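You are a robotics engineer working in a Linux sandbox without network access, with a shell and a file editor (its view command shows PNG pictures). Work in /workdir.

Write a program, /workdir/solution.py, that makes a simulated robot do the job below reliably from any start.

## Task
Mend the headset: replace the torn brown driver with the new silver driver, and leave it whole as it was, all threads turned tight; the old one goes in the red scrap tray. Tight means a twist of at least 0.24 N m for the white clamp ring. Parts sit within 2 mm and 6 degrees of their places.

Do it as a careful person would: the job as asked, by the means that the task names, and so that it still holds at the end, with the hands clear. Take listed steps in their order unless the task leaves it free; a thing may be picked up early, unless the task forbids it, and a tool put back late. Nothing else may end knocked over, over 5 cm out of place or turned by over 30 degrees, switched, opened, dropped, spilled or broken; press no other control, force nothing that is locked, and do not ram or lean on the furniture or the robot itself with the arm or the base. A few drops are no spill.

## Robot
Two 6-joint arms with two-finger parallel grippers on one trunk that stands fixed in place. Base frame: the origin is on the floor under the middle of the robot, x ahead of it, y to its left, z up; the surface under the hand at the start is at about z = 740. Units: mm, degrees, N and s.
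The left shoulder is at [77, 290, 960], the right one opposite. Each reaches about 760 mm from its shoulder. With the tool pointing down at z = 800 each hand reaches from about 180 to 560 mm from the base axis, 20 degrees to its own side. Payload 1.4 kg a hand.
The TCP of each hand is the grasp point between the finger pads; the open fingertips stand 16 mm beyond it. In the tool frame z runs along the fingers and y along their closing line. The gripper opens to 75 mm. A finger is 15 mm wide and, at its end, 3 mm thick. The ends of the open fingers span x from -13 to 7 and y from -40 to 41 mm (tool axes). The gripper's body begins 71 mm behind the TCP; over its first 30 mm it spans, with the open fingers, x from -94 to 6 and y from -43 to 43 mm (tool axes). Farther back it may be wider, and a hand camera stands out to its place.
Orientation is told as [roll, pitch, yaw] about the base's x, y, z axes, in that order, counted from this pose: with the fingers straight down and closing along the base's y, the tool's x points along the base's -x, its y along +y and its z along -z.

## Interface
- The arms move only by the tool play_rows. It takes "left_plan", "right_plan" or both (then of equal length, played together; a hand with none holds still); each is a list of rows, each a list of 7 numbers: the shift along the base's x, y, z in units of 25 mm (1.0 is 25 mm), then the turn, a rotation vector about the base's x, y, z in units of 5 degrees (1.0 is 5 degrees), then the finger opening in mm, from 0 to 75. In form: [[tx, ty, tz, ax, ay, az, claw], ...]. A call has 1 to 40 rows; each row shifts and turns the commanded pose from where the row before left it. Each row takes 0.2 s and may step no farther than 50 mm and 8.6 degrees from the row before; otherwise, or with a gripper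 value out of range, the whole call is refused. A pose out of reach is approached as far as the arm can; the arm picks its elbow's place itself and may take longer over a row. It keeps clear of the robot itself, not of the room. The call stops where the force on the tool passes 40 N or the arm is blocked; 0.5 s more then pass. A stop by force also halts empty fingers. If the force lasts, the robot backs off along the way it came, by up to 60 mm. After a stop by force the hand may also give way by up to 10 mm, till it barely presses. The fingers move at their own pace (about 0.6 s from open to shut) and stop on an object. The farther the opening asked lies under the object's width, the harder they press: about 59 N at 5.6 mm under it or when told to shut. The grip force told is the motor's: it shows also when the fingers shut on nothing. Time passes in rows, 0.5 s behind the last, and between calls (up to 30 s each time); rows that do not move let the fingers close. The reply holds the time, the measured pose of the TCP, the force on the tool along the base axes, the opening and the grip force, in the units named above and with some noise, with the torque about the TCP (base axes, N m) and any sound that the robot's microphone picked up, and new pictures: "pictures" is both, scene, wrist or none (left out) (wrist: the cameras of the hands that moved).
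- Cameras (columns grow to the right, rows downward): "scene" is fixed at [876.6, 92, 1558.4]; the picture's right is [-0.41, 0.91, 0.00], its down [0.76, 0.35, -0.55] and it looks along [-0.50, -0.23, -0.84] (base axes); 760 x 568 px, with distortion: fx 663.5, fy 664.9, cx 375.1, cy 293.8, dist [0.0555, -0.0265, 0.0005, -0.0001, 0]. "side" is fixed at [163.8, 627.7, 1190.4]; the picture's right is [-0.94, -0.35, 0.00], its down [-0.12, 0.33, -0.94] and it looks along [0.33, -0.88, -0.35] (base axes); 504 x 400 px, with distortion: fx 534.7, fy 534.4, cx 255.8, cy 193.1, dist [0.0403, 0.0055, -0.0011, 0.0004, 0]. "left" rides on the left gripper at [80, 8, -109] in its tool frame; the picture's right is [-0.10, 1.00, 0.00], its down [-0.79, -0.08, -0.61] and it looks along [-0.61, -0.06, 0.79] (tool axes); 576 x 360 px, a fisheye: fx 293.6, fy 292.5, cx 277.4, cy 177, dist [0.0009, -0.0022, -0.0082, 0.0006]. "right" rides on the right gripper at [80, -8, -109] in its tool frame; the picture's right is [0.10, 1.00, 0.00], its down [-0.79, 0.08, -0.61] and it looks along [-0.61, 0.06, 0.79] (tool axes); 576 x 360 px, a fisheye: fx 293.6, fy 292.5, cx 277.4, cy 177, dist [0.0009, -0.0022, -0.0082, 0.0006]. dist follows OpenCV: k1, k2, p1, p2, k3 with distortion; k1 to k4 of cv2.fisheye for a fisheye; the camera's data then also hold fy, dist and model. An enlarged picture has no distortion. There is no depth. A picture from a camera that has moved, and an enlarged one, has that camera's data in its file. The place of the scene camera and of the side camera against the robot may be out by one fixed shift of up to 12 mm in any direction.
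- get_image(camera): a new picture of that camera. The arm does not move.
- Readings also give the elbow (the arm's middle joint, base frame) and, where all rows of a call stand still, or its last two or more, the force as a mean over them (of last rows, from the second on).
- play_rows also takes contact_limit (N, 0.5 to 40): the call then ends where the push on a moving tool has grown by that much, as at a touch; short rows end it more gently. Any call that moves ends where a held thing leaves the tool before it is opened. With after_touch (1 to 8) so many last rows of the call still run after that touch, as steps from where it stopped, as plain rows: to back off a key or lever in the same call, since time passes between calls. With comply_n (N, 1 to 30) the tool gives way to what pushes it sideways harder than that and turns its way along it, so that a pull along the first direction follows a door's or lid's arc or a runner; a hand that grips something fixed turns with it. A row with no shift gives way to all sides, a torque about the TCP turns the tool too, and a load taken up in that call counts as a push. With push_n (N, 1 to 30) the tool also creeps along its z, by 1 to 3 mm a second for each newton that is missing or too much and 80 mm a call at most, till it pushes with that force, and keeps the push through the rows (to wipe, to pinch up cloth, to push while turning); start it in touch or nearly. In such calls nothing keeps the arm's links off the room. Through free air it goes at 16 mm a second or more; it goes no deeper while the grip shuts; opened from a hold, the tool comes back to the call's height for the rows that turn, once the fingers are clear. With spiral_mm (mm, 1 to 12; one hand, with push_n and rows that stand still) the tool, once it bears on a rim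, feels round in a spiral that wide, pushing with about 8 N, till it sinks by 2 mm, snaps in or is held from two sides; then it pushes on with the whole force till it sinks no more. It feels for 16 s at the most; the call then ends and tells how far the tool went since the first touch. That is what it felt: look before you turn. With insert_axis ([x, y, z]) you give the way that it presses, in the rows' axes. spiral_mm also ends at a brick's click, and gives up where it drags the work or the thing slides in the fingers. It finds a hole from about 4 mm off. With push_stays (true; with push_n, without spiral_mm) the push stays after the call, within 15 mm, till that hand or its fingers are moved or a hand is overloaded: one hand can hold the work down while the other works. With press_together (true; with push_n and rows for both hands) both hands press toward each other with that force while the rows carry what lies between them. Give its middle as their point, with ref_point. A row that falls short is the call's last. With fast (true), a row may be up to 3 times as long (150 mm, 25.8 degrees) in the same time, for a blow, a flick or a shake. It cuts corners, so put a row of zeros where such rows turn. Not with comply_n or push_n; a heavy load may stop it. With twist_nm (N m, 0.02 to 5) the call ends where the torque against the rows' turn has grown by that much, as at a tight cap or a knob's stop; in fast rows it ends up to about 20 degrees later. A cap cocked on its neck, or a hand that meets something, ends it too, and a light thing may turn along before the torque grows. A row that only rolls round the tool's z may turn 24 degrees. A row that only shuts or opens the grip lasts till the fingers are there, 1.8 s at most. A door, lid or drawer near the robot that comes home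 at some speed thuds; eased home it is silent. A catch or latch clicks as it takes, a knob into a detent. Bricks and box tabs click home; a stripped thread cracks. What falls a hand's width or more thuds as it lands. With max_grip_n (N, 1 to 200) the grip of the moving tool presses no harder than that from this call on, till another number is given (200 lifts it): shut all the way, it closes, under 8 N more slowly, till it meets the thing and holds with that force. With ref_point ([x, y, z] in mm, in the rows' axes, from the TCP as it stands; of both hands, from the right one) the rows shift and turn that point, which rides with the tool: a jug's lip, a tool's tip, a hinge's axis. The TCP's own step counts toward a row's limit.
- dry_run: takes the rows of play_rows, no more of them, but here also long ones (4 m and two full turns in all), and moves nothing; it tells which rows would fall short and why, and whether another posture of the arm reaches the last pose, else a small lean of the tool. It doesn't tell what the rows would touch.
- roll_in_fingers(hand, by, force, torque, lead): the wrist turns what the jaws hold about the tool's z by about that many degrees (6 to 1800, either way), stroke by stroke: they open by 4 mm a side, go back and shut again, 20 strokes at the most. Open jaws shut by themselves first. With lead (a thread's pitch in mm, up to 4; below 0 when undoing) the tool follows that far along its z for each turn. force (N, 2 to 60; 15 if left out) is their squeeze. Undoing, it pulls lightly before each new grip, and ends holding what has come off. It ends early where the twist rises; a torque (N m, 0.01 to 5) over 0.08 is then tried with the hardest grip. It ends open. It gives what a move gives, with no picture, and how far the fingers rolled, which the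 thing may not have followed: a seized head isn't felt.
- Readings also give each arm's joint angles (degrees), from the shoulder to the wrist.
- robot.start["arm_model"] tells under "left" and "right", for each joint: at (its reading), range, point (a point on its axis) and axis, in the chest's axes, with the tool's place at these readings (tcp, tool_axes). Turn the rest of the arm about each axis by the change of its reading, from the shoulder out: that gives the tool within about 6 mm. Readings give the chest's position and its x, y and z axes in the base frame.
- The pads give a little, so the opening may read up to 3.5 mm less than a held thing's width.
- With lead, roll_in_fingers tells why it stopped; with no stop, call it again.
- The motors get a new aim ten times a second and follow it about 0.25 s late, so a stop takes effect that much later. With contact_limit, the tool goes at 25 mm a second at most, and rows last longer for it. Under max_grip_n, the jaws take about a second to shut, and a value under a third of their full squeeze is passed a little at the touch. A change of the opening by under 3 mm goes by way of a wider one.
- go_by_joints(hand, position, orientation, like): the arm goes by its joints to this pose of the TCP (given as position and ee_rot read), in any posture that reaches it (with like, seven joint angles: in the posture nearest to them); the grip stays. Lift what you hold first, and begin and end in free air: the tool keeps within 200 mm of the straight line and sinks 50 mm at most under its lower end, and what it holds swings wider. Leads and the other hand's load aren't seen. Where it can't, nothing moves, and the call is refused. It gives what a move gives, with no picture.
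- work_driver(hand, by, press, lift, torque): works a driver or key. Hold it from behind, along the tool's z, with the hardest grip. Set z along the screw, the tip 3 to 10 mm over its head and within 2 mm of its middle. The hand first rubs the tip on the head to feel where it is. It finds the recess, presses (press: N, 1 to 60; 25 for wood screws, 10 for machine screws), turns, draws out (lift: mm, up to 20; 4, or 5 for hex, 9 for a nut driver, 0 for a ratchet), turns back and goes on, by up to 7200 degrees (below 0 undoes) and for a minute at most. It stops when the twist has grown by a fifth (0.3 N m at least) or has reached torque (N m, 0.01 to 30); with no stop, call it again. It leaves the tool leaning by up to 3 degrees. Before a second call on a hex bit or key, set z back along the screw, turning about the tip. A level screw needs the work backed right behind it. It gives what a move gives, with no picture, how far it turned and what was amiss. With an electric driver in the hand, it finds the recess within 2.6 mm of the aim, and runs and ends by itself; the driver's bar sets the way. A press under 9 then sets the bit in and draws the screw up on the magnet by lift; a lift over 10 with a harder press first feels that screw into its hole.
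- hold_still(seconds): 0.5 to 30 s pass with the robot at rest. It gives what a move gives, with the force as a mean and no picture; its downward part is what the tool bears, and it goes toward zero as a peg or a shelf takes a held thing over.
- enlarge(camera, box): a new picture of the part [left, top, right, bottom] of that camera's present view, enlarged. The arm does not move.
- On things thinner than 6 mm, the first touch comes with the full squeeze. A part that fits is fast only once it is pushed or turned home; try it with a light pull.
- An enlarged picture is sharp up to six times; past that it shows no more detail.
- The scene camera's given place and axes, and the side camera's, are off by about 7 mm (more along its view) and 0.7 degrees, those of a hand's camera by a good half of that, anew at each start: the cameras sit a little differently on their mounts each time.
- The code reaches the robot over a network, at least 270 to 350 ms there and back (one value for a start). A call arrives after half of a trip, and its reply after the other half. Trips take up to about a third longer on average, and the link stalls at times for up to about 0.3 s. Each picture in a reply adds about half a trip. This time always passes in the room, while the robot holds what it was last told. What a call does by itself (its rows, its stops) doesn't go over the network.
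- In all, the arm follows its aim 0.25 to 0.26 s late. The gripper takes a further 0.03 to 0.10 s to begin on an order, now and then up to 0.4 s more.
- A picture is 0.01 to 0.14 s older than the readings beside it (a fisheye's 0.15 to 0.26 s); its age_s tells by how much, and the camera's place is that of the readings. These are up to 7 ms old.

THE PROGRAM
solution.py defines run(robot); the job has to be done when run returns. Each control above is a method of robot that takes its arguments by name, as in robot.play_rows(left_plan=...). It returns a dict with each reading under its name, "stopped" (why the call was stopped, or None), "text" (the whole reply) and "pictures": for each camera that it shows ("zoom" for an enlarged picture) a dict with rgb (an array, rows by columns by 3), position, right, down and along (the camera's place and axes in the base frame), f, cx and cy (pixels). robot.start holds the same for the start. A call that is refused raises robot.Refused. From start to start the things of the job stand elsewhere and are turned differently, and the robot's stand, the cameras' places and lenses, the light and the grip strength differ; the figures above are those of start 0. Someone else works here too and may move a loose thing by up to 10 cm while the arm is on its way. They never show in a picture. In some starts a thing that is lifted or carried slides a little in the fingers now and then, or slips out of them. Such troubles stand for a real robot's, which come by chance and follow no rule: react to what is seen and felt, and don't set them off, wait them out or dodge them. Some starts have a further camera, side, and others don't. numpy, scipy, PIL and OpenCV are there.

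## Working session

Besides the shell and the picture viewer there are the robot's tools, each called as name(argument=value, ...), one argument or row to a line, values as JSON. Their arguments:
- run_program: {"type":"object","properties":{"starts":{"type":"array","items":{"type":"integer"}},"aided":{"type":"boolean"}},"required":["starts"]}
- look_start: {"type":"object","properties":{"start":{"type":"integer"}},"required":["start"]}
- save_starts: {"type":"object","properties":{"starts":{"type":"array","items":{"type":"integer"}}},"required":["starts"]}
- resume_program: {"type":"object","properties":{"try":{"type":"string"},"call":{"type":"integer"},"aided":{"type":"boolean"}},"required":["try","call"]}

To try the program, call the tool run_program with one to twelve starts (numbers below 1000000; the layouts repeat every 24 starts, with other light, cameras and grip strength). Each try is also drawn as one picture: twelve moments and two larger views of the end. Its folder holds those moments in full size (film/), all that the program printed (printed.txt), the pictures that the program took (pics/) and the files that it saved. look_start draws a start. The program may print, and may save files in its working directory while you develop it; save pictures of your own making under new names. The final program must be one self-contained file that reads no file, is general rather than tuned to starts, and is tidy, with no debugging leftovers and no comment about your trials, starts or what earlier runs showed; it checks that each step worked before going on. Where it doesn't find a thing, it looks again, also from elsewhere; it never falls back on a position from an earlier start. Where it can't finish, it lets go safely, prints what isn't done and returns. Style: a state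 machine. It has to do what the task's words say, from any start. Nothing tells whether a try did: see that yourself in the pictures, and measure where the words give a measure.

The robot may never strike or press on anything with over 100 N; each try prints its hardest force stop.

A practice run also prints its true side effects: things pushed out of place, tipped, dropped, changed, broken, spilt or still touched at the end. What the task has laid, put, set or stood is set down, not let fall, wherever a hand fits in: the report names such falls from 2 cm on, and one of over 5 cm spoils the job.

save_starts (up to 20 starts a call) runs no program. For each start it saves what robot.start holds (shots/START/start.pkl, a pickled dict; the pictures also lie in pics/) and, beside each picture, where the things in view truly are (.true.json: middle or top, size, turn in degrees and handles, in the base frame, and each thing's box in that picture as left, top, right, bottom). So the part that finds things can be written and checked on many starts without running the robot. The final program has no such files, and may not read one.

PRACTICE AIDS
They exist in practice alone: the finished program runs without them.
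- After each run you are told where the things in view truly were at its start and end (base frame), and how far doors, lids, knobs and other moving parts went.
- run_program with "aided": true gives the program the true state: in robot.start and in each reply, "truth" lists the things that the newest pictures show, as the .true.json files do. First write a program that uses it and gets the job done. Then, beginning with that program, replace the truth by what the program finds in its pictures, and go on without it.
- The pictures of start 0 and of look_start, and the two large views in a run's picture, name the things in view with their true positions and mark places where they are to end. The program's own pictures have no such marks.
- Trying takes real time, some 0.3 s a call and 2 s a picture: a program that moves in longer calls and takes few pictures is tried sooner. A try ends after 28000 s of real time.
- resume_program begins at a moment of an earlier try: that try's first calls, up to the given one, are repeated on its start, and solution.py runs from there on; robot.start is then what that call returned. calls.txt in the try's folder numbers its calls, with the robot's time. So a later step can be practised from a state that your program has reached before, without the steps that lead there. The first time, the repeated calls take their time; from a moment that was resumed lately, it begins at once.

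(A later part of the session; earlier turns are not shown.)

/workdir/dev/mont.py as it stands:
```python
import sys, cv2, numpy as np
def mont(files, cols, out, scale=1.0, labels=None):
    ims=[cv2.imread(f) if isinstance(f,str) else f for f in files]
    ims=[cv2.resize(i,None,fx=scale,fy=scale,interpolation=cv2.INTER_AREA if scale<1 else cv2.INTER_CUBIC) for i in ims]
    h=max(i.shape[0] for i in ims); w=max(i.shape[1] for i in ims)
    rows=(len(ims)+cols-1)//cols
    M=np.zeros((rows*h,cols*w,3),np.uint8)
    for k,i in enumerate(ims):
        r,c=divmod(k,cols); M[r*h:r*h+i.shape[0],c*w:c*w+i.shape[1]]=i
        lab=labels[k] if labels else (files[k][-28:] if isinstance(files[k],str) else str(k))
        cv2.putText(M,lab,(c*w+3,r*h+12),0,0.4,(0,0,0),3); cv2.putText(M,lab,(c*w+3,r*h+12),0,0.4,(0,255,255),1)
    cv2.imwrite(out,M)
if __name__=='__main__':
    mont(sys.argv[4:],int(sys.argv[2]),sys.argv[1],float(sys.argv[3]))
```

```bash
cd /workdir/dev; cat src/c_parts.py
```

```text
# ---------------------------------------------------------------- the parts

def warm(view):
    return np.minimum(view.warmth, 1.0)


def bright(view):
    return view.light


def dark(view):
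    return -view.light


def white(view):
    return view.light - 1.5 * np.abs(view.warmth - 0.5)


@dataclass(frozen=True)
class Edge:
    """Where one of some colour measures drops as one leaves a round part.

    The edge is the silhouette of some circles (radius, height under the top), or of the hole they
    enclose, between two angles counted from the side that faces the camera.
    """
    measures: tuple
    circles: tuple
    arc: tuple = (0, 180)
    hole: bool = False

    def drop(self, view, inside, outside):
        images = [view.measured(measure) for measure in self.measures]
        return np.max([sample(image, inside) - sample(image, outside) for image in images], axis=0)


@dataclass(frozen=True)
class Looks:
    """A part's edges and the colour of a circle on its top; fine edges, if any, serve from close by."""
    edges: tuple
    face_radius: float
    face_warmth: tuple
    face_light: tuple
    fine_edges: tuple = ()


@dataclass(frozen=True, eq=False)
class Part:
    name: str
    radius: float
    height: float
    seat: float      # height of its top when it sits in the cup
    entry: float     # from this far above its seat on, it may meet the cup
    width: float     # what the fingers read when they hold it
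    opening: float   # finger opening to go round it
    depth: float     # how far under its top the tip goes
    force: float
    looks: Looks
    aside: float = 0.0   # the grip's distance from its axis


def rounding(radius, side):
    """Circles that make up the rounded top of the pad."""
    return tuple((radius + side * 9.5 * np.sin(a), 9.5 * (np.cos(a) - 1)) for a in np.radians(range(0, 91, 10)))


PAD = Part("ear pad", radius=47.3, height=31.5, seat=57.7, entry=10, width=18.3, opening=36, depth=11, force=25, aside=38,
           looks=Looks((Edge((warm, dark), rounding(37.75, 1), (85, 180)),
                        Edge((bright,), ((46.75, -21.2),), (0, 50)),
                        Edge((warm, dark), rounding(38.3, -1), (0, 60), hole=True)),
                       37.5, (0.2, 0.8), (-0.7, 0.7)))
RING = Part("clamp ring", radius=27, height=15, seat=42.0, entry=11, width=52.6, opening=66, depth=8, force=30,
            looks=Looks((Edge((white,), ((26.9, -0.4), (27.1, -15.2))),
                         Edge((white,), ((17.5, -0.2), (17.6, -1.8)), hole=True)),
                        22.0, (0.25, 0.75), (-0.2, 1.3)))
GRILLE = Part("grille", radius=22.5, height=5.9, seat=39.9, entry=7.5, width=43.6, opening=58, depth=3.6, force=15,
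              looks=Looks((Edge((warm,), ((22.05, 0.2),), (90, 180)), Edge((bright,), ((22.27, -0.75),), (0, 80))),
                          19.0, (0.8, 1.9), (-0.1, 1.3)))
OLD_DRIVER = Part("torn driver", radius=20, height=16, seat=38.7, entry=6, width=38.8, opening=54, depth=3.6, force=12,
                  looks=Looks((Edge((warm,), ((18.35, 0.3),), (0, 90)), Edge((warm,), ((18.6, -0.35),), (90, 180))),
                              16.0, (0.65, 1.6), (-2.6, 0.45)))
NEW_DRIVER = Part("new driver", radius=20, height=16, seat=38.7, entry=6, width=38.8, opening=54, depth=3.8, force=12,
                  looks=Looks((Edge((bright,), ((17.95, 0.4),), (0, 90)), Edge((bright,), ((18.15, -0.35),), (90, 180)),
                               Edge((dark,), ((19.5, 0.3), (19.7, -8.1)))),
                              12.5, (0.15, 0.8), (-0.3, 1.3),
                              (Edge((bright,), ((18.27, -0.35),), (90, 180)), Edge((dark,), ((8.95, -1.3),), (0, 70)),
                               Edge((bright,), ((8.95, -1.3),), (115, 180)))))
DRIVERS = (OLD_DRIVER, NEW_DRIVER)

# From afar the whole headset is told by the copper that shows in the middle of its pad.
HEADSET_LOOKS = replace(PAD.looks, edges=(Edge((warm,), ((16.5, GRILLE.seat - PAD.seat),)),))


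@dataclass
class Sighting:
    """A part as seen: the middle of its top, its axis, and the line of sight to it.

    The distance along the line of sight is the least certain, so what is known of the part's place
    is used to fix it.
    """
    top: np.ndarray
    axis: np.ndarray
    ray: np.ndarray
    quality: float

    def __post_init__(self):
        self.ray = self.ray / np.linalg.norm(self.ray)

    def at_height(self, z):
        return self.top + self.ray * (z - self.top[2]) / self.ray[2]

    def over(self, place):
        """The point of the line of sight that lies nearest to the vertical through a place."""
        return self.top + self.ray * ((place - self.top)[:2] @ self.ray[:2]) / (self.ray[:2] @ self.ray[:2])

    @property
    def lean(self):
        return float(np.degrees(np.arccos(min(1.0, self.axis[2]))))


def edge_points(edge, view, top, axes=np.eye(3)):
    """Points on an edge, in the part's axes, and the directions that lead off the part in the view."""
    camera = axes.T @ (view.position - top)
    angles = np.arange(edge.arc[0] + 2.5, edge.arc[1], 5)
    angles = np.radians(heading(camera) + np.r_[angles, -angles])
    outward = np.c_[np.cos(angles), np.sin(angles), 0 * angles]
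    points = np.array([radius * outward + z * UP for radius, z in edge.circles])
    across = np.cross(np.cross(UP, outward), camera - points.mean(0))
    across *= (-1 if edge.hole else 1) / np.linalg.norm(across, axis=1, keepdims=True)
    return points[(points * across).sum(2).argmax(0), np.arange(len(angles))], across


def face_matches(view, looks, top, axes=np.eye(3)):
    pixels = view.project(top + looks.face_radius * CIRCLE @ axes.T)
    pixels = pixels[sample(view.clear, pixels) > 0.9]
    warmth, light = sample(view.warmth, pixels), sample(view.light, pixels)
    fitting = ((looks.face_warmth[0] < warmth) & (warmth < looks.face_warmth[1])
               & (looks.face_light[0] < light) & (light < looks.face_light[1]))
    return len(pixels) >= 12 and fitting.mean() > 0.65


def scan(view, edges, middle, reach, step):
    """The place within reach of middle, at its height, where these edges stand out best."""
    offsets = np.arange(-reach, reach + 0.01, step)
    tops = (middle + plane_points(offsets, offsets, 0)).reshape(-1, 1, 3)
    votes = []
    for edge in edges:
        points, across = (rows[::2] for rows in edge_points(edge, view, middle))
        inside, outside = [view.project(tops + points + side * 0.7 * step * across) for side in (-1, 1)]
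        shown = sample(view.clear, inside) * sample(view.clear, outside)
        votes.append(np.clip(edge.drop(view, inside, outside) / 0.35, -0.5, 1) * shown)
    score = np.hstack(votes).mean(1)
    return score.max(), tops[score.argmax(), 0]


def fit_part(view, part, guess, reach=9.0):
    """The part, with its top within reach of the guess, or None."""
    if part is GRILLE:
        return fit_grille(view, guess, reach)
    fine_edges = part.looks.fine_edges if np.linalg.norm(guess - view.position) < 200 else ()
    top = scan(view, part.looks.edges + fine_edges, guess, reach, 1.5)[1]
    doubt = np.array([20, 20, 4, 8, 8])
    blur = max(0.3, 1.2 / view.pixels_per_mm(top))

    def pose(change):
        return top + change[:3], rotation([change[3], change[4], 0])

    change, quality = np.zeros(5), 0.0
    for window in (3.0, 2.0, 1.0, 1.0):
        place, axes = pose(change)
        window += blur
        offsets = np.linspace(-window, window, 41)
        rows, shown = [], 0
        for edge in fine_edges or part.looks.edges:
            points, across = edge_points(edge, view, place, axes)
            pixels, steps, _ = line_normals(view, place + points @ axes.T, across @ axes.T)
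            line = pixels[:, None] + offsets[:, None] * steps[:, None]
            drop = edge.drop(view, line - blur * steps[:, None], line + blur * steps[:, None])
            weights = np.maximum(drop - 0.8 * drop.max(1, keepdims=True), 0) + 1e-9
            weights *= np.abs(offsets - offsets[drop.argmax(1), None]) < 1.5 * blur
            seen = pixels + (weights @ offsets / weights.sum(1))[:, None] * steps
            clear = sample(view.clear, line).min(1) > 0.9
            shown += clear.sum()
            rows.append(np.c_[points, seen, steps / (steps ** 2).sum(1, keepdims=True)][clear & (drop.max(1) > 0.1)])
        rows = np.vstack(rows)
        if len(rows) < 20:
            return None

        def residuals(change):
            place, axes = pose(change)
            misses = ((view.project(place + rows[:, :3] @ axes.T) - rows[:, 3:5]) * rows[:, 5:]).sum(1)
            return np.r_[robust(misses / (0.25 * window)), change / doubt]

        fit = least_squares(residuals, change, max_nfev=25)
        change, quality = fit.x, (np.abs(fit.fun[:-5]) < 1).sum() / shown
    place, axes = pose(change)
    if quality < 0.55 or not face_matches(view, part.looks, place, axes):
        return None
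    return Sighting(place, axes[:, 2], place - view.position, quality)


def round_marks(view, mask, z, radii, roundness):
    """Middles of the mask's round patches, taken to lie at height z, with a radius in this range."""
    marks = []
    for outline in cv2.findContours(mask.astype(np.uint8), cv2.RETR_LIST, cv2.CHAIN_APPROX_NONE)[0]:
        rim = view.on_plane(outline[:, 0], z)
        middle = (rim.max(0) + rim.min(0)) / 2
        spokes = np.linalg.norm(rim - middle, axis=1)
        outer = len(rim) >= 12 and cv2.contourArea(outline, oriented=True) < 0
        if outer and radii[0] < spokes.mean() < radii[1] and spokes.std() < roundness * spokes.mean():
            marks.append(middle)
    return np.reshape(marks, (-1, 3))


GRILLE_HOLES = np.vstack([np.zeros(3), 6.43 * CIRCLE[::6], 12.66 * CIRCLE[::3]])


def fit_grille(view, guess, reach):
    """The grille from the pattern of its holes, or None."""
    face = cv2.medianBlur(view.rgb, int(10 * view.pixels_per_mm(guess)) | 1)
    unlike = np.abs(np.log((cv2.GaussianBlur(view.rgb, (0, 0), 1) + 8.0) / (face + 8.0))).max(2) > 0.2
    holes = round_marks(view, unlike, guess[2], (1.1, 3.0), 0.2)
    middles = [hole for hole in holes if apart(hole, guess) < reach + 5]
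    if len(holes) < 12 or not middles:
        return None

    def misses(pose):
        points = pose[:3] + GRILLE_HOLES @ (rotation([*pose[3:5], 0]) @ rotation(pose[5] * UP)).T
        gaps = view.on_plane(view.project(points), guess[2])[:, None, :2] - holes[:, :2]
        return gaps[np.arange(len(points)), np.linalg.norm(gaps, axis=2).argmin(1)].ravel()

    poses = sorted(([*middle, 0, 0, turn] for middle in middles for turn in range(0, 60, 6)),
                   key=lambda pose: np.abs(misses(np.array(pose))).sum())
    fit = min((least_squares(misses, pose, loss="cauchy", f_scale=0.3) for pose in poses[:4]), key=lambda fit: fit.cost)
    quality = np.mean(np.hypot(fit.fun[::2], fit.fun[1::2]) < 0.4)
    return Sighting(fit.x[:3], rotation([*fit.x[3:5], 0])[:, 2], fit.x[:3] - view.position, quality) if quality > 0.6 else None


def search(view, looks, z):
    """Places on the mat, then round it, where a part may lie with its top at z; best first."""
    found = []
    for middle in plane_points(np.arange(-175, 176, 50), np.arange(-425, 426, 50), z).reshape(-1, 3):
        pixels = view.project(middle + plane_points(*[np.arange(-30, 31, 6)] * 2, 0))
        if sample((view.clear > 0) & ~view.mat, pixels).mean() > 0.04:
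            found.append(scan(view, looks.edges, middle, 25, 2.5))
    places = []
    for score, top in sorted(found, key=lambda entry: (-ground(entry[1]), -entry[0])):
        if score > 0.25 and face_matches(view, looks, top) and all(apart(top, other) > 15 for other in places):
            places.append(top)
    return places


DOT_CIRCLE, DOT_HEIGHT, DOT_COUNT = 32.0, 25.6, 12


def fit_cup(view, guess):
    """The cup's axis from the white dots on its baffle, with z = how far it is lifted; or None."""
    grey = cv2.GaussianBlur(view.rgb.astype(np.float32).mean(2), (0, 0), 1)
    size = int(7 * view.pixels_per_mm(at(guess, DOT_HEIGHT))) | 1
    around = cv2.morphologyEx(grey, cv2.MORPH_OPEN, cv2.getStructuringElement(cv2.MORPH_ELLIPSE, (size, size)))
    peak = cv2.dilate(grey, np.ones((size // 2, size // 2)))
    marks = round_marks(view, (grey > 1.5 * around + 8) & (grey > (peak + around) / 2), DOT_HEIGHT, (1.6, 2.9), 0.12)
    middles = (guess + plane_points(*[np.arange(-15, 15.1, 0.5)] * 2, 0)).reshape(-1, 3)[:, :2]
    misses = np.abs(np.linalg.norm(marks[:, :2] - middles[:, None], axis=2) - DOT_CIRCLE)
    best = np.minimum(misses, 1.5).sum(1).argmin()
    middle, dots = middles[best], marks[misses[best] < 1.5]
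    if len(dots) < 4:
        return None
    angles = np.arctan2(dots[:, 1] - middle[1], dots[:, 0] - middle[0])
    pitch = 2 * np.pi / DOT_COUNT
    phase = np.angle(np.exp(1j * DOT_COUNT * angles).sum()) / DOT_COUNT
    angles = np.round((angles - phase) / pitch) * pitch

    def residuals(x):
        ring = DOT_CIRCLE * np.c_[np.cos(angles + x[3]), np.sin(angles + x[3]), 0 * angles]
        return (view.on_plane(view.project(x[:3] + DOT_HEIGHT * UP + ring), DOT_HEIGHT) - dots)[:, :2].ravel()

    fit = least_squares(residuals, [*middle, 0, phase], loss="soft_l1", f_scale=0.2, x_scale=[1, 1, 1, 0.03])
    return fit.x[:3] if np.median(np.abs(fit.fun)) < 0.4 else None


TRAY_HALF, TRAY_HEIGHT, TRAY_FLOOR = np.array([55.0, 42.5]), 22.0, 4.0


def red(view):
    logs = np.log(cv2.GaussianBlur(view.rgb.astype(np.float32), (0, 0), 1) + 4)
    return (view.warmth > 0.75) & (logs[..., 0] - 2 * logs[..., 1] + logs[..., 2] > 0.25)


def tray_is_filled(view, tray):
    """Whether a driver's top, which is not red, shows in the middle of the tray."""
    points = (tray + plane_points(*[np.arange(-36, 37, 2)] * 2, TRAY_HEIGHT - 2)).reshape(-1, 3)
    points = points[np.linalg.norm(points[:, :2] - tray[:2], axis=1) < 36]
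    return sample(~red(view) & (view.clear > 0), view.project(points)).mean() > 0.15


def find_tray(view):
    """The middle of the red tray, or None.  Its footprint is red both at its foot and at its rim."""
    votes = np.where(red(view), 1.0, -1.0) * view.clear

    def evidence(points):
        return np.min([sample(votes, view.project(points + z * UP)) for z in (1, TRAY_HEIGHT - 1)], axis=0)

    middle = np.zeros(3)
    for reach, cell in ((520, 8), (110, 2.5)):
        score, _, middle = best_rectangle(evidence, TRAY_HALF - 2, middle, reach, cell)
    return middle if score > 0.3 else None
```

```bash
cd /workdir/dev; sed -n 1,420p src/d_job.py
```

```text
# ---------------------------------------------------------------- room on the mat

class Room:
    """A map of the free space over the mat: what the bare mat was seen through."""

    CELL = 4
    POINTS = plane_points(np.arange(-156, 157, CELL), np.arange(-396, 397, CELL), 0)
    LAYERS = POINTS + np.arange(0, 25, CELL)[:, None, None, None] * UP

    def __init__(self):
        self.free = np.zeros(self.LAYERS.shape[:3], bool)

    def near(self, place, radius):
        return np.linalg.norm(self.POINTS[..., :2] - place[:2], axis=-1) < radius

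    def add(self, view):
        self.free |= sample(view.bare, view.project(self.LAYERS)) > 0.9

    def renew(self, views):
        """Believe these views, wherever they reach, over what was seen before."""
        for view in views:
            self.free &= sample(cv2.erode(view.clear, np.ones((5, 5))), view.project(self.LAYERS)) < 0.9
        for view in views:
            self.add(view)

    def revise(self, view, place, radius):
        """Take whatever this view shows on the ground round a place as an obstacle."""
        pixels = view.project(self.POINTS)
        self.free[0] &= ~(self.near(place, radius) & (sample((view.clear > 0) & ~view.mat, pixels) > 0.9))

    def mark(self, place, radius, free):
        self.free[:, self.near(place, radius)] = free

    def clearances(self):
        blocked = (~self.free.all(0)).astype(np.uint8)
        blocked &= cv2.boxFilter(blocked, -1, (3, 3), normalize=False) > 1
        return self.CELL * cv2.distanceTransform(np.pad(1 - blocked, 1), cv2.DIST_L2, 5)[1:-1, 1:-1]

    def clearance(self, place):
        return float(sample(self.clearances(), self.cells(place[None]))[0])

    def cells(self, points):
        return (points[..., 1::-1] + MAT_HALF[::-1]) / self.CELL

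    def crowding(self, points):
        """The share of these points that lies on something other than the mat or the table."""
        return float(sample(~self.free.all(0), self.cells(points)).mean())

    def spot(self, radius, cost, allowed):
        """The allowed place with this much room that costs least; more room counts in its favour."""
        places, clearances = self.POINTS[::2, ::2].reshape(-1, 3), self.clearances()[::2, ::2].ravel()
        costs = [cost(place) - 4 * min(room, radius + 15) if room >= radius else np.inf
                 for place, room in zip(places, clearances)]
        for index in np.argsort(costs)[:np.isfinite(costs).sum()]:
            if allowed(places[index]):
                return places[index]
        raise Setback("there is no free spot within reach")


# ---------------------------------------------------------------- picking and placing

TRAVEL_HEIGHT = 68
REST_HEIGHT = 215
HEADSET_HEIGHT = 34
THREAD_RISE = 3.5
THREAD_TURN = 765
RING_HOLE = 17.5
PRY_OPENING = 42
MOST_SEATING_TILT = 20
TIGHT_TWIST = 0.5


@dataclass
class Grip:
    """A part in the fingers: its top from the tip in tool axes, as it is and as the camera puts it."""
    part: Part
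    tilt: float
    offset: np.ndarray
    seen_offset: np.ndarray


class Bench:
    """The two hands, what is known of the things on the mat, and the skills to move them."""

    def __init__(self, robot):
        self.robot = robot
        self.heard = []
        self.hands = [Hand(robot, name, self.heard) for name in ("left", "right")]
        self.located = False
        self.worker, self.helper = self.hands
        self.room = Room()
        self.cup = self.nest = None
        self.tilt = LEAST_TILT
        self.places = {}

    # -- looking

    def locate_hands(self):
        """Find the mat, and each hand's true pose over it."""
        axes, origin = find_mat([View(self.robot.get_image(camera=name)["pictures"][name])
                                 for name in ("scene", "left", "right")])
        for hand in self.hands:
            hand.set_mat(axes, origin)
            hand.calibrate()
            if not hand.localise(hand.view, doubt=80):
                raise Setback(f"the {hand.name} hand does not see the mat's grid")
            self.room.add(hand.view)
        self.square_up()
        self.located = True

    def square_up(self):
        """Take the mat's pose in the base frame from where both hands have found themselves."""
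        left, right = self.hands
        axes = rotation([0, 0, heading(left.read_tip - right.read_tip) - heading(left.tip - right.tip)])
        origin = np.mean([hand.read_tip - axes @ hand.tip for hand in self.hands], axis=0)
        for hand in self.hands:
            pose = hand.pose()
            hand.set_mat(axes, origin)
            hand.correct(*pose)

    def rest(self, hand):
        """Draw a hand back, up and to its own side, from where it overlooks the mat."""
        ahead, inward = heading(hand.mat_axes[0]), hand.outward((0, 0))
        for yaw in np.linspace(ahead, inward, 12):
            tip = at(hand.pivot + 240 * rotation([0, 0, yaw])[:, 0], REST_HEIGHT)
            if abs(tip[1]) < MAT_HALF[1] - 55 and tip[0] < 40:
                break
        if np.linalg.norm(tip - hand.tip) > 25:
            hand.rise_to(TRAVEL_HEIGHT)
            hand.claw = hand.claw if hand.grip else FULL_OPENING
            hand.move(tip, attitude(np.clip(heading(-tip), yaw - 30, yaw + 30), LEAST_TILT), pace=25)

    def other(self, hand):
        return self.hands[hand is self.hands[0]]

    def survey(self):
        """Map the bare mat anew from both hands' rest poses."""
        for hand in self.hands:
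            self.rest(hand)
        self.room.renew([hand.view for hand in self.hands if hand.look()])

    def overviews(self, hint):
        """Look from one place after another, nearest to the hint first; yields the hand that looks."""
        for hand in sorted(self.hands, key=lambda hand: apart(hand.pivot, hint)):
            self.rest(hand)
            if hand.look():
                yield hand
        targets = plane_points([-60, 90], [-300, -150, 0, 150, 300], 0).reshape(-1, 3)
        for target in sorted(targets, key=lambda target: apart(target, hint)):
            hand = min(self.hands, key=lambda hand: apart(hand.pivot, target))
            yaw = hand.outward(target)
            tip = at(hand.pivot + min(apart(hand.pivot, target) - 90, 400) * rotation([0, 0, yaw])[:, 0], 140)
            if hand.reaches(tip, yaw, LEAST_TILT, headroom=0):
                self.rest(self.other(hand))
                hand.move(tip, attitude(yaw, LEAST_TILT))
                if hand.look():
                    yield hand

    @staticmethod
    def spy(hand, part, z, looks=None):
        """The part's top, if the hand's last view shows it anywhere at about this height."""
        for place in search(hand.view, looks or part.looks, z)[:3]:
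            seen = fit_part(hand.zoom(place, part.radius + 25), part, place)
            if seen and abs(seen.top[2] - z) < 20:
                return seen.at_height(z)
        return None

    def find(self, part):
        """Where a loose part lies: where it was last seen, or else by a search."""
        top, sure = self.places.get(part, (np.zeros(3), False))
        if not sure:
            views = (self.spy(hand, part, part.height) for hand in self.overviews(top))
            top = next((top for top in views if top is not None), None)
            if top is None:
                raise Setback(f"the {part.name} is not to be seen")
            self.places[part] = top, True
        return top

    def find_tray(self):
        for hand in self.overviews(self.helper.pivot):
            tray = find_tray(hand.view)
            if tray is not None:
                return tray
        raise Setback("the scrap tray is not to be seen")

    def see_cup(self, hand):
        """Zoom in on the cup and take its axis anew if its dots show; gives the view and its lift."""
        view = hand.zoom(at(self.cup, 38), 52)
        cup = fit_cup(view, self.cup)
        if cup is None:
            return view, None
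        self.cup = at(cup, 0)
        return view, cup[2]

    def see_on_cup(self, hand, part):
        view = hand.zoom(at(self.cup, 48), 62) if part is PAD else self.see_cup(hand)[0]
        return fit_part(view, part, at(self.cup, part.seat + 1))

    @staticmethod
    def see_held(hand, grip, most_lean=4.5):
        """Follow a part that has slid in the fingers; one that has tipped is gripped anew."""
        top = hand.tip + hand.axes @ grip.offset
        seen = fit_part(hand.zoom(top - 4 * UP, grip.part.radius + 12), grip.part, top)
        if seen is None or seen.lean > most_lean:
            raise Setback(f"the {grip.part.name} does not sit level in the fingers")
        slide = seen.top - hand.tip - hand.axes @ grip.seen_offset
        if np.linalg.norm(np.cross(slide, seen.ray)) > 0.5 or np.linalg.norm(slide) > 3:
            grip.offset = grip.offset + hand.axes.T @ slide
            grip.seen_offset = grip.seen_offset + hand.axes.T @ slide

    # -- gripping

    @staticmethod
    def grip_point(part, top, axes, depth):
        """Where the tip goes; a little past the axis, as a leaning finger is lowest at its near corner."""
        ahead = np.cross(axes[:, 1], UP)
        return top + part.aside * axes[:, 1] + 1.5 * ahead - depth * UP

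    def close_on(self, hand, part, see, axes, tilt, depth, tolerance):
        """From a hover, go down round the part that see() finds and shut on it."""
        goal = self.grip_point(part, see(), axes, depth)
        hand.align(goal, axes)
        hand.descend(goal, above=depth + 9)
        hand.look()
        top = see()
        goal = self.grip_point(part, top, axes, depth)
        hand.descend(goal, above=depth + 3.5)
        if not hand.centre(goal, tolerance):
            raise Setback(f"the fingers do not come over the {part.name}")
        hand.descend(goal, stall=3)
        if hand.tip[2] > top[2] - 0.5 * depth or apart(hand.tip, goal) > 3.5:
            raise Setback(f"the fingers do not get round the {part.name}")
        hand.settle()
        hand.shut(part.force)
        if abs(hand.opening - part.width) > 2.5:
            raise Setback(f"the fingers read {hand.opening:.1f} mm on the {part.name}")
        hand.look()
        seen = fit_part(hand.zoom(top - 4 * UP, part.radius + 12), part, top)
        if seen is None:
            raise Setback(f"the {part.name} has moved in the fingers")
        offsets = [hand.axes.T @ (point - hand.tip) for point in (seen.at_height(top[2]), seen.top)]
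        return Grip(part, tilt, *offsets)

    def free_yaw(self, hand, part, top, tilt):
        """The heading, within reach, at which the fingers have the most room round a part."""
        self.room.mark(top, part.radius + 4, True)
        half = part.opening / 2
        prints = np.vstack([plane_points(range(-10, 23, 4), part.aside + side * (half + np.arange(0, 10, 3)), 0)
                            for side in (-1, 1)])
        outward = hand.outward(top)

        def cost(turn):
            return 200 * self.room.crowding(top + prints @ rotation([0, 0, outward + turn]).T) + abs(turn) / 3

        turns = sorted(range(-75, 76, 15), key=cost)
        return outward + next((turn for turn in turns if hand.reaches(top, outward + turn, tilt, 40)), 0)

    def pick_up(self, hand, part, tilt, depth):
        """Take a loose part from where it lies."""
        self.rest(self.other(hand))
        top = self.find(part)

        def see():
            guess = self.places[part][0]
            seen = fit_part(hand.zoom(guess - 4 * UP, part.radius + 18), part, guess, reach=12)
            if seen is None:
                moved = self.spy(hand, part, part.height)
                self.places[part] = (guess, False) if moved is None else (moved, True)
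                raise Setback(f"the {part.name} is no longer where it was")
            self.places[part] = seen.at_height(part.height + ground(guess)), True
            return self.places[part][0]

        hand.claw = part.opening
        yaw = hand.outward(top)
        hand.hover(self.grip_point(part, top, attitude(yaw, tilt), -30), attitude(yaw, tilt), TRAVEL_HEIGHT)
        top = see()
        self.room.add(hand.view)
        best = self.free_yaw(hand, part, top, tilt)
        axes = attitude(best, tilt)
        if abs(best - yaw) > 5:
            hand.hover(self.grip_point(part, top, axes, -30), axes, 0)
        hand.grip = self.close_on(hand, part, see, axes, tilt, depth, tolerance=2.5)

    def hover_over_cup(self, part, yaw=0, aside=0.0):
        hand = self.worker
        self.rest(self.helper)
        axes = attitude(hand.outward(self.cup) + yaw, self.tilt)
        clearance = TRAVEL_HEIGHT if apart(hand.tip, self.cup) > 15 else part.seat + 10
        hand.hover(at(self.cup, part.seat + 24) + aside * axes[:, 1], axes, clearance)
        return axes

    @property
    def pad_fast(self):
        """The pad pops when it comes loose and snaps when it goes home."""
        return next((sound == "snap" for sound in self.heard[::-1] if sound in ("pop", "snap")), True)

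    def pry_pad(self):
        """Lever the pad out of its snap, which holds more than the headset weighs.

        One fingertip stands inside the clamp ring and keeps the cup down.  The other finger grips
        the pad's outside and lifts it as the hand rolls towards the headband.
        """
        hand = self.worker
        hand.claw = PRY_OPENING
        side = np.sign(self.cup @ attitude(hand.outward(self.cup), 0)[:, 1])
        aside = side * (PAD.radius + RING_HOLE) / 2
        axes = self.hover_over_cup(PAD, aside=aside)
        seen = self.see_on_cup(hand, PAD)
        if seen is None:
            elsewhere = self.spy(hand, PAD, PAD.seat, HEADSET_LOOKS)
            self.cup = self.cup if elsewhere is None else at(elsewhere, 0)
            raise Setback("the ear pad is not where the cup was seen")
        self.cup = at(seen.top, 0)
        self.nest = self.cup if self.nest is None else self.nest
        if seen.top[2] > PAD.seat + 3:
            return
        goal = at(self.cup, GRILLE.seat) + aside * axes[:, 1] + 4 * hand.ahead
        hand.align(goal, axes)
        hand.descend(goal, above=PAD.seat + 3 - GRILLE.seat)
        hand.look()
        hand.centre(goal, 2)
        hand.descend(goal, stall=4)
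        if hand.tip[2] > RING.seat + 2:
            raise Setback("the fingers do not get round the ear pad")
        hand.nudge(-12 * UP, pace=4)
        hand.shut(200)
        for _ in range(4):
            was_fast = self.pad_fast
            hand.nudge(np.zeros(3), 5 * side * hand.ahead, rest=1)
            if not was_fast or hand.opening < PAD.width + 4:
                break
        hand.open(PRY_OPENING)
        hand.rise_to(PAD.seat + 8, pace=6)

    def cup_stays(self, hand, part):
        """Whether the cup has stayed in its nest now that the part is lifted."""
        hand.look()
        view, lift = self.see_cup(hand)
        if part is not PAD:
            return lift is not None and lift < 1.5
        far_side = at(self.cup, RING.seat) + 22 * CIRCLE[[-2, -1, 0, 1, 2]] @ rotation([0, 0, heading(self.cup - view.position)]).T
        pixels = view.project(far_side)
        return bool(np.median(sample(view.warmth, pixels)) < 0.75 and np.median(sample(view.light, pixels)) > -0.3)

    def take_off(self, part):
        """Lift a part off the cup; None if it is not there, False if it does not come."""
        hand, was_loose = self.worker, not self.pad_fast
        hand.claw = 45 if part in DRIVERS else part.opening
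        axes = self.hover_over_cup(part, aside=part.aside)
        sightings = [self.see_on_cup(hand, part)]
        if sightings[0] is None:
            return None

        def see():
            seen = sightings.pop() if sightings else self.see_on_cup(hand, part)
            if seen is None:
                raise Setback(f"the {part.name} is out of sight")
            if part is PAD:
                self.cup = at(seen.top, 0)
            seated = part is not PAD and seen.lean < 4 and apart(seen.at_height(part.seat), self.cup) < 1.5
            return seen.at_height(part.seat) if seated else seen.top

        def snapped():
            return part is PAD and was_loose and self.pad_fast

        grip = self.close_on(hand, part, see, axes, self.tilt, part.depth, tolerance=1.2 if part in DRIVERS else 2.5)
        self.places[part] = self.cup, False
        gripped = hand.tip
        if part is PAD:
            hand.nudge(2 * UP, -3 * hand.ahead)
        hand.ease_up(7 if part is PAD else 4, until=snapped)
        if not snapped() and self.cup_stays(hand, part):
            hand.grip = grip
            return True
        if part is PAD:
            hand.look()
            self.see_held(hand, grip, most_lean=20)
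            gripped = at(self.nest, PAD.seat) - axes @ grip.offset
            hand.align(gripped, axes)
            hand.centre(gripped, 1.5)
        hand.descend(gripped - 2 * UP, stall=20)
        self.let_go(hand, part.opening, part.seat + 14)
        return False

    @staticmethod
    def let_go(hand, opening, height):
        hand.relax()
        hand.grip = None
        hand.open(min(opening, FULL_OPENING))
        hand.rise_to(height, pace=6)

    # -- carrying

    @staticmethod
    def carry(hand, top, yaw, over, above=22):
        """Bring the held part over the place for its top, passing over things of this height."""
        grip = hand.grip
        axes = attitude(yaw, grip.tilt)
        offset = axes @ grip.offset
        hand.hover(top - offset + above * UP, axes, over + 8 + grip.part.height - offset[2])
        if abs(hand.opening - grip.part.width) > 4:
            raise Setback(f"the {grip.part.name} has slipped")
        return axes

    @staticmethod
    def hide_held(hand):
        part, top = hand.grip.part, hand.tip + hand.axes @ hand.grip.offset
        hand.view.hide(np.vstack([top + (part.radius + 4) * CIRCLE + z * UP for z in (3, -part.height - 3)]))

    def lower_and_release(self, hand, top, axes):
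        """Stand the held part where its top is to be and let go of it."""
        part = hand.grip.part
        goal = top - axes @ hand.grip.offset
        hand.align(goal, axes)
        hand.descend(goal, above=9)
        hand.look()
        hand.descend(goal - 0.5 * UP, stall=4)
        if hand.tip[2] > goal[2] + 6:
            self.room.mark(top, part.radius, False)
```

```bash
cd /workdir/dev; sed -n 421,810p src/d_job.py
```

```text
            raise Setback(f"something lies under the {part.name}")
        self.places[part] = at(hand.tip + hand.axes @ hand.grip.offset, top[2]), True
        self.room.mark(top, part.radius + 3, False)
        self.let_go(hand, part.opening - 2, top[2] + 18)

    def put_down(self, hand, cost, allowed=lambda place: True):
        """Set the held part down on the bare spot that costs least."""
        part, tilt = hand.grip.part, hand.grip.tilt
        radius = part.aside + part.opening / 2 + 10
        for _ in range(4):
            spot = self.room.spot(radius, cost, lambda place: hand.reaches_out(at(place, part.height), tilt) and allowed(place))
            top = at(spot, part.height)
            axes = self.carry(hand, top, hand.outward(spot), self.stack_height(part), above=28)
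            self.hide_held(hand)
            self.room.revise(hand.view, spot, radius)
            if self.room.clearance(spot) > radius - 10:
                return self.lower_and_release(hand, top, axes)
        raise Setback(f"no spot stays free for the {part.name}")

    @staticmethod
    def stack_height(part):
        """The height of what stands on the cup while this part is off."""
        return {PAD: RING.seat, RING: GRILLE.seat, GRILLE: NEW_DRIVER.seat}.get(part, HEADSET_HEIGHT)

    def park(self, hand):
        """Set the held part down near the cup, on the hand's own side."""
        side = np.sign(hand.pivot[1] - self.other(hand).pivot[1])
        self.put_down(hand, lambda place: apart(place, self.cup) + 0.5 * apart(place, hand.pivot)
                      + 300 * (side * (place[1] - self.cup[1]) < 60))

    def pass_on(self, hand, taker, tilt):
        """Set the held part down where the taker reaches it with this tilt."""
        part, start = hand.grip.part, hand.tip
        self.put_down(hand, lambda place: apart(place, start) + 0.5 * apart(place, taker.pivot),
                      lambda place: taker.reaches_out(at(place, part.height + 15), tilt))

    def fetch(self, hand, part, least_tilt, most_tilt, depth):
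        """Take up a loose part with a tilt in this range; it is first moved nearer if need be."""
        top = self.find(part)
        if hand.least_tilt(top) > most_tilt:
            self.survey()
            bearer = min(self.hands, key=lambda other: other.least_tilt(top))
            if np.isinf(bearer.least_tilt(top)):
                raise Setback(f"the {part.name} is out of reach")
            self.pick_up(bearer, part, bearer.least_tilt(top), max(part.depth, 0.4 * part.height))
            self.pass_on(bearer, hand, least_tilt)
            top = self.find(part)
        self.pick_up(hand, part, max(least_tilt, hand.least_tilt(top)), depth)

    # -- putting together

    def put_on(self, part, rise=0.0):
        """Fetch a part, lower it onto the cup and let go of it."""
        hand = self.worker
        self.fetch(hand, part, self.tilt, max(self.tilt, MOST_SEATING_TILT), part.depth)
        if part in DRIVERS and not 2 < (hand.axes @ hand.grip.offset)[2] < 6:
            self.let_go(hand, part.opening, TRAVEL_HEIGHT)
            raise Setback("the fingers sit too deep or too high on the driver")

        def goal():
            self.see_cup(hand)
            self.see_held(hand, hand.grip)
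            return at(self.cup, part.seat + rise) - axes @ hand.grip.offset

        for _ in range(3):
            axes = self.carry(hand, at(self.cup, part.seat + rise), hand.outward(self.cup), self.stack_height(part),
                              above=part.entry + 20)
            aim = goal()
            hand.align(aim, axes)
            hand.descend(aim, above=part.entry + 5)
            hand.look()
            aim = goal()
            hand.descend(aim, above=part.entry)
            hand.look()
            hand.centre(aim, 1.5 if part is PAD else 0.8)
            hand.descend(aim, stall=5)
            hand.look()
            goal()
            if self.is_down_on_cup(hand):
                return self.leave_on_cup(hand)
        raise Setback(f"the {part.name} does not go down into its place")

    def is_down_on_cup(self, hand):
        """Whether the held part is in its place.  Lifted from there, ring and pad might take the headset along."""
        part, top = hand.grip.part, hand.tip + hand.axes @ hand.grip.offset
        across, above = {PAD: (5, 6), RING: (4, THREAD_RISE + 2.4)}.get(part, (1.6, 2.4))
        return apart(top, self.cup) < across and top[2] < part.seat + above

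    def leave_on_cup(self, hand):
        part = hand.grip.part
        self.places[part] = self.cup, False
        self.let_go(hand, part.width + (20 if part is PAD else 9), part.seat + 18)

    def seating(self, part, yaw=0):
        """How far a part on the cup is from its seat, in mm and in degrees; None if it is not there."""
        self.worker.claw = FULL_OPENING
        self.hover_over_cup(part, yaw)
        seen = self.see_on_cup(self.worker, part)
        return seen and (apart(seen.at_height(part.seat), self.cup), seen.lean)

    def press_pad(self, yaw):
        """Push the pad home with both open fingers on its crest."""
        hand = self.worker
        hand.claw = 72
        axes = self.hover_over_cup(PAD, yaw)
        goal = at(self.cup, PAD.seat - 10)
        hand.align(goal, axes)
        hand.descend(goal, stall=4)
        for _ in range(3):
            hand.nudge(-9 * UP, pace=3)
        hand.rise_to(PAD.seat + 12)

    def stroke_span(self):
        """How far to either side of straight outward the worker can turn over the cup."""
        hand, tip = self.worker, at(self.cup, RING.seat - RING.depth)
        spans = range(80, 10, -10)
        return next((span for span in spans if all(hand.reaches(tip, hand.outward(tip) + side * span, self.tilt, 25)
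                                                   for side in (-1, 1))), 20)

    def stroke(self, direction, step, done=lambda: False):
        """Grip the ring and turn it by one stroke of the wrist, or until done(); gives the angle."""
        hand, span = self.worker, self.stroke_span()
        hand.claw = RING.opening
        axes = self.hover_over_cup(RING, -direction * span)
        seen = self.see_on_cup(hand, RING)
        if seen is None:
            raise Setback("the clamp ring is not on the cup")
        goal = at(self.cup, RING.seat - RING.depth + 1)
        hand.align(goal, axes)
        hand.descend(goal, above=RING.depth + 6)
        hand.look()
        hand.centre(goal, 2.5)
        hand.descend(goal, stall=4)
        if hand.tip[2] > goal[2] + 3 or apart(hand.tip, goal) > 4:
            raise Setback("the fingers do not get round the clamp ring")
        hand.relax()
        hand.shut(40)
        if abs(hand.opening - RING.width) > 3:
            raise Setback(f"the fingers read {hand.opening:.1f} mm on the clamp ring")
        start = hand.yaw
        hand.nudge(-10 * UP, pace=5)
        count = int(np.ceil(2 * span / step))
        with suppress(GripLost):
            for _ in range(count):
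                hand.nudge(np.zeros(3), direction * 2 * span / count * UP)
                if done():
                    break
        angle = abs(wrap(hand.yaw - start))
        self.let_go(hand, RING.opening, RING.seat + 12)
        return angle


# ---------------------------------------------------------------- the job

class Job(Bench):
    """The state machine: each state does a step, checks it and returns the next state."""

    TRIES = 8

    def __init__(self, robot):
        super().__init__(robot)
        self.unscrewed, self.to_unscrew = 0.0, THREAD_TURN
        self.done = {"take the torn driver out": False, "put the torn driver in the tray": False,
                     "fit the new driver": False, "fit the grille": False,
                     "tighten the clamp ring": False, "fit the ear pad": False}

    def run(self):
        state, tries = self.get_bearings, {}
        while state is not None:
            name = state.__name__.replace("_", " ")
            tries[name] = tries.get(name, 0) + 1
            if tries[name] > self.TRIES:
                print(f"Giving up at: {name}")
                break
            try:
                print(name)
                state = state()
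            except (Setback, self.robot.Refused) as setback:
                print(f"  setback: {setback}")
                self.empty_hands()
        self.withdraw()
        missing = [step for step, done in self.done.items() if not done]
        print("Not done: " + "; ".join(missing) if missing else "The headset is mended.")

    def empty_hands(self):
        """Set down what a hand still holds, open it and lift it clear."""
        for hand in self.hands if self.located else ():
            for _ in range(3):
                try:
                    if hand.grip and abs(hand.opening - hand.grip.part.width) > 4:
                        self.places[hand.grip.part] = hand.tip, False
                        hand.grip = None
                    if hand.grip and self.is_down_on_cup(hand):
                        self.leave_on_cup(hand)
                    if hand.grip:
                        self.put_down(hand, lambda place: apart(place, hand.tip))
                    if hand.tip[2] < TRAVEL_HEIGHT - 2:
                        self.let_go(hand, max(hand.claw, hand.opening + 10), TRAVEL_HEIGHT)
                    break
                except (Setback, self.robot.Refused) as setback:
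                    print(f"  setback: {setback}")

    def withdraw(self):
        for hand in self.hands if self.located else ():
            try:
                if not hand.grip:
                    self.rest(hand)
            except (Setback, self.robot.Refused) as setback:
                print(f"  setback: {setback}")

    # -- states

    def get_bearings(self):
        if not self.located:
            self.locate_hands()
        for hand in self.hands:
            self.rest(hand)
        for hand in self.hands:
            if hand.look():
                self.room.add(hand.view)
        self.square_up()
        for hand in self.overviews(np.zeros(3)):
            pad = self.spy(hand, PAD, PAD.seat, HEADSET_LOOKS)
            if pad is not None:
                break
        else:
            raise Setback("the headset is not to be seen")
        self.cup = at(pad, 0)
        self.worker, self.helper = sorted(self.hands, key=lambda hand: apart(hand.pivot, self.cup))
        self.tilt = self.worker.least_tilt(at(self.cup, 35))
        if np.isinf(self.tilt):
            raise Setback("the headset is out of reach")
        return self.loosen_pad

    def loosen_pad(self):
        for _ in range(4):
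            if self.pad_fast:
                self.pry_pad()
        return self.take_pad_off

    def take_pad_off(self):
        lifted = self.take_off(PAD)
        if lifted is False:
            return self.loosen_pad
        if lifted:
            self.park(self.worker)
        elif self.see_cup(self.worker)[1] is None:
            raise Setback("the ear pad is not off")
        return self.unscrew_ring

    def unscrew_ring(self):
        while self.unscrewed < self.to_unscrew:
            self.unscrewed += max(self.stroke(+1, 180), 20)
        return self.take_ring_off

    def take_ring_off(self):
        lifted = self.take_off(RING)
        if lifted is False:
            self.to_unscrew = self.unscrewed + 100
            return self.unscrew_ring
        if lifted:
            self.park(self.worker)
        return self.take_grille_off

    def take_grille_off(self):
        lifted = self.take_off(GRILLE)
        if lifted is False:
            raise Setback("the grille sticks")
        if lifted:
            self.park(self.worker)
        return self.take_old_driver_out

    def take_old_driver_out(self):
        lifted = self.take_off(OLD_DRIVER)
        if lifted is False or (lifted is None and OLD_DRIVER not in self.places):
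            raise Setback("the torn driver is not out")
        if lifted:
            self.pass_on(self.worker, self.helper, MOST_SEATING_TILT)
        self.done["take the torn driver out"] = True
        return self.scrap_old_driver

    def scrap_old_driver(self):
        tray = self.find_tray()
        hand = min(self.hands, key=lambda hand: apart(hand.pivot, tray))
        top = at(tray, ground(tray) + TRAY_FLOOR + OLD_DRIVER.height)
        tilt = hand.least_tilt(top)
        if np.isinf(tilt):
            raise Setback("the scrap tray is out of reach")
        self.fetch(hand, OLD_DRIVER, tilt, tilt + 14, 0.4 * OLD_DRIVER.height)
        for _ in range(3):
            axes = self.carry(hand, top, hand.outward(top), HEADSET_HEIGHT, above=34)
            self.hide_held(hand)
            tray = find_tray(hand.view)
            if tray is None:
                break
            shift, top = apart(tray, top), at(tray, top[2])
            if shift < 10:
                self.lower_and_release(hand, top, axes)
                return self.check_tray
        raise Setback("the scrap tray is no longer where it was")

    def check_tray(self):
        for hand in self.overviews(self.places[OLD_DRIVER][0]):
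            tray = find_tray(hand.view)
            if tray is not None and tray_is_filled(hand.view, tray):
                self.done["put the torn driver in the tray"] = True
                return self.fit_new_driver
            if tray is not None:
                break
        self.places[OLD_DRIVER] = self.places[OLD_DRIVER][0], False
        return self.scrap_old_driver

    def fit(self, part, limit, rise=0.0):
        """Put a part on the cup unless it sits there; one that sits badly is taken off again."""
        if part not in self.places or apart(self.places[part][0], self.cup) > 50 or self.seating(part) is None:
            self.put_on(part, rise)
        misfit = self.seating(part)
        if misfit is None:
            raise Setback(f"the {part.name} is not on the cup")
        if misfit[0] > limit[0] or misfit[1] > limit[1]:
            if self.take_off(part):
                self.park(self.worker)
            raise Setback(f"the {part.name} sat {misfit[0]:.1f} mm and {misfit[1]:.1f} degrees off its seat")

    def fit_new_driver(self):
        self.fit(NEW_DRIVER, limit=(1.6, 3.5))
        self.done["fit the new driver"] = True
        return self.fit_grille

    def fit_grille(self):
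        self.fit(GRILLE, limit=(2.0, 2.5))
        self.done["fit the grille"] = True
        return self.set_ring_on

    def set_ring_on(self):
        self.fit(RING, limit=(THREAD_RISE + 3, 5), rise=THREAD_RISE)
        return self.tighten_ring

    def tighten_ring(self):
        hand, twists, turned = self.worker, [], 0.0

        def tight():
            running = np.clip(np.median(twists), 0.05, 0.35) if twists else 0.15
            return bool(twists) and twists[-1] > running + TIGHT_TWIST

        def feel():
            twists.append(hand.twist)
            return tight()

        while not tight() and turned < 1400:
            turned += max(self.stroke(-1, 40 if turned < 420 else 10, feel), 20)
        misfit = self.seating(RING)
        if tight() and misfit and misfit[0] < 1.6 and misfit[1] < 3:
            self.done["tighten the clamp ring"] = True
            return self.fit_pad
        print("  the clamp ring has not gone down tight; it is taken off again")
        self.unscrewed, self.to_unscrew = 0.0, min(turned, 760) + 100
        return self.undo_ring

    def undo_ring(self):
        self.unscrew_ring()
        lifted = self.take_off(RING)
        if lifted is False:
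            self.to_unscrew = self.unscrewed + 200
            return self.undo_ring
        if lifted:
            self.park(self.worker)
        return self.fit_grille

    def fit_pad(self):
        if apart(self.places[PAD][0], self.cup) > 50 or self.seating(PAD) is None:
            self.put_on(PAD)
        for yaw in (0, 45, -45):
            if not self.pad_fast:
                self.press_pad(yaw)
        misfit = self.seating(PAD)
        if self.pad_fast and misfit and misfit[0] < 2.5 and misfit[1] < 3:
            self.done["fit the ear pad"] = True
            return None
        if self.pad_fast:
            self.pry_pad()
        if self.take_off(PAD):
            self.park(self.worker)
        raise Setback("the ear pad has not gone home")


def run(robot):
    Job(robot).run()
```

```bash
cd /workdir/dev; cat dbg.py; cat lg.sh; cat wrap.py; cat vm.py; ls runs | tail -15; ls /workdir
```

```text
"""development hooks: log calls and keep the posed views"""
import pickle,numpy as np,cv2,time
np.set_printoptions(precision=1,suppress=True,linewidth=220)
class Count:
    def __init__(s,robot,n=0): s._r=robot; s.n=n; s.start=robot.start; s.Refused=robot.Refused; s.last=robot.start; s.truth={}
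    def __getattr__(s,k):
        f=getattr(s._r,k)
        def g(**a):
            s.n+=1; r=f(**a); s.last=r
            if 'heard' in r.get('text',''): print(f'    [{s.n}] HEARD',repr(r.get('heard')))
            if r.get('stopped'): print(f'    [{s.n}] STOPPED',r['stopped'])
            if 'reach' in r.get('text','') or r.get('stopped'): print('    TEXT',r['text'].replace('\n',' | ')[:1200])
            for t in r.get('truth') or []: s.truth[t['name']]=(s.n,t)
            return r
        return g
def keep(v,name,**extra):
    d={k:getattr(v,k) for k in ('focal','centre','fisheye','dist','axes','position','mat_colour')}; d.update(extra)
    d['png']=cv2.imencode('.png',v.rgb[:,:,::-1])[1]; d['clear']=cv2.imencode('.png',v.clear.astype(np.uint8))[1]; pickle.dump(d,open(name+'.pkl','wb'))
def load(sol,f):
    d=pickle.load(open(f,'rb')); A=d['axes']
    p=dict(rgb=cv2.imdecode(d['png'],1)[:,:,::-1].copy(),f=d['focal'][0],fy=d['focal'][1],cx=d['centre'][0],cy=d['centre'][1],model='fisheye' if d['fisheye'] else None,dist=d['dist'],right=A[:,0],down=A[:,1],along=A[:,2],position=d['position'])
    v=sol.View(p,d['mat_colour']); v.clear=cv2.imdecode(d['clear'],0).astype(np.float32); v.info={k:d[k] for k in d if k not in('png','clear')}; return v
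def install(sol,verbose=True):
    H=sol.Hand; look,zoom,desc,loc=H.look,H.zoom,H.descend,H.localise; grid=sol.fit_mat_grid; ns=[]
    def grid2(v,w): r=grid(v,w); ns.append(r[1]); return r
    def rp(s): return sol.Rotation.from_matrix(s.axes@sol.FINGERS_DOWN).as_euler('xyz',degrees=True)
    def loc2(s,v,**k):
        old=s.tip; ns.clear(); ok=loc(s,v,**k)
        if verbose or not ok: print(f"    [{s.robot.n}] look {s.name[0]} {'' if ok else 'FAILED'} tip={s.tip} rpy={rp(s)} jump={s.tip-old} n={ns} w={s.opening}")
        keep(s.view,f'v{s.robot.n:04d}w',tip=s.tip,tool=s.axes,opening=s.opening); return ok
    def zoom2(s,p,r):
        v=zoom(s,p,r); keep(v,f'v{s.robot.n:04d}z',tip=s.tip,tool=s.axes,opening=s.opening,point=np.array(p)); return v
    def desc2(s,g,*a,**k):
        n=s.robot.n; ok=desc(s,g,*a,**k)
        if verbose: print(f"    [{s.robot.n}] descend {a} {k} ok={ok} steps={s.robot.n-n} tip-goal={s.tip-g}")
        return ok
    shut=H.shut; fp=sol.fit_part; fc=sol.fit_cup
    def shut2(s,f):
        t=s.tip; shut(s,f); print(f"    [{s.robot.n}] shut {f} w={s.opening} moved={s.tip-t} lag={s.lag}")
    def fp2(v,part,g,**k):
        r=fp(v,part,g,**k)
        print(f"      fit {part.name}: guess={np.array(g)}",f"top={r.top} at_h={r.at_height(g[2])} lean={r.lean:.1f} q={r.quality:.2f}" if r else None); return r
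    def fc2(v,g):
        r=fc(v,g); print("      cup",r); return r
    stroke=sol.Bench.stroke
    def stroke2(s,d,step,done=lambda:False):
        tw=[]
        def done2(): tw.append(round(s.worker.twist,2)); return done()
        a=stroke(s,d,step,done2); print(f'    [{s.robot.n}] stroke {d} angle={a:.0f} twists={tw}'); return a
    sol.Bench.stroke=stroke2
    H.shut=shut2; sol.fit_part=fp2; sol.fit_cup=fc2
    H.localise,H.zoom,H.descend=loc2,zoom2,desc2; sol.fit_mat_grid=grid2
class Tee:
    """full log to a file; only the states and setbacks to the console"""
    def __init__(s,out,name): s.out=out; s.f=open(name,'w'); s.buf=''
    def write(s,t):
        s.f.write(t); s.f.flush(); s.buf+=t
        while '\n' in s.buf:
            l,s.buf=s.buf.split('\n',1)
            if not l.startswith('    '): s.out.write(l+'\n')
    def flush(s): s.out.flush()
    def close(s): s.f.close()
STATES='get_bearings loosen_pad take_pad_off unscrew_ring take_ring_off take_grille_off take_old_driver_out scrap_old_driver check_tray fit_new_driver fit_grille set_ring_on tighten_ring undo_ring fit_pad'.split()
PARTS='PAD RING GRILLE OLD_DRIVER NEW_DRIVER'.split()
def save_job(sol,job,f):
    class P(pickle.Pickler):
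        def persistent_id(s,o):
            if isinstance(o,Count): return 'robot'
            if isinstance(o,sol.Part): return next(k for k in PARTS if getattr(sol,k) is o)
            if isinstance(o,sol.View): return 'view'
    gb=job.__dict__.pop('get_bearings',None)
    P(open(f,'wb')).dump(job)
def load_job(sol,f,rb):
    class U(pickle.Unpickler):
        def persistent_load(s,k): return rb if k=='robot' else None if k=='view' else getattr(sol,k)
    job=U(open(f,'rb')).load()
    for h in job.hands: h.read(rb.start) if f'{h.name}_position' in rb.start else None
    return job
def hook_states(sol):
    import functools
    def wrap(name):
        f=getattr(sol.Job,name)
        @functools.wraps(f)
        def g(s):
            save_job(sol,s,f'job_{s.robot.n:04d}_{name}.pk'); print(f'    == {name} at call {s.robot.n}, t={s.robot.last.get("t")}, real {time.strftime("%H:%M:%S")}'); return f(s)
        setattr(sol.Job,name,g)
    for n in STATES:
        if hasattr(sol.Job,n): wrap(n)
def main(sol,robot,resume=None,body=None):
    import sys,glob,traceback
    out=sys.stdout; sys.stdout=Tee(out,'log.txt'); install(sol); hook_states(sol)
    try:
        if resume is None: sol.run(Count(robot))
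        else:
            f=glob.glob(f'/workdir/runs/{resume[0]}/job_{resume[1]:04d}_*.pk')[-1]; rb=Count(robot,resume[1]); job=load_job(sol,f,rb)
            if body: body(job)
            else: job.get_bearings=getattr(job,f.split('job_')[1][5:-3]); job.run()
    finally: sys.stdout.close(); sys.stdout=out
#!/bin/bash
# lg.sh run pattern before after [max matches]
grep -m ${5:-1} -B${3:-10} -A${4:-3} -E "$2" /workdir/runs/$1/log.txt | cut -c1-${6:-220} | sed 's/^ *//; s/  */ /g; s/\[ /[/g'
import sys; sys.path.insert(0,'/workdir/dev')
import sol,dbg
sol.Job.TRIES=5
def run(robot): dbg.main(sol,robot)
import sys,glob,pickle,cv2
from mont import mont
fs=[f for a in sys.argv[3:] for f in sorted(glob.glob('/workdir/runs/'+a+'.pkl'))]
mont([cv2.imdecode(pickle.load(open(f,'rb'))['png'],1) for f in fs],int(sys.argv[1]),'/workdir/dev/m.png',float(sys.argv[2]),[f[14:-4].replace('_start','s') for f in fs])
dev
pics
runs
shots
solution.py
start0ls: cannot access 'runs': No such file or directory
```

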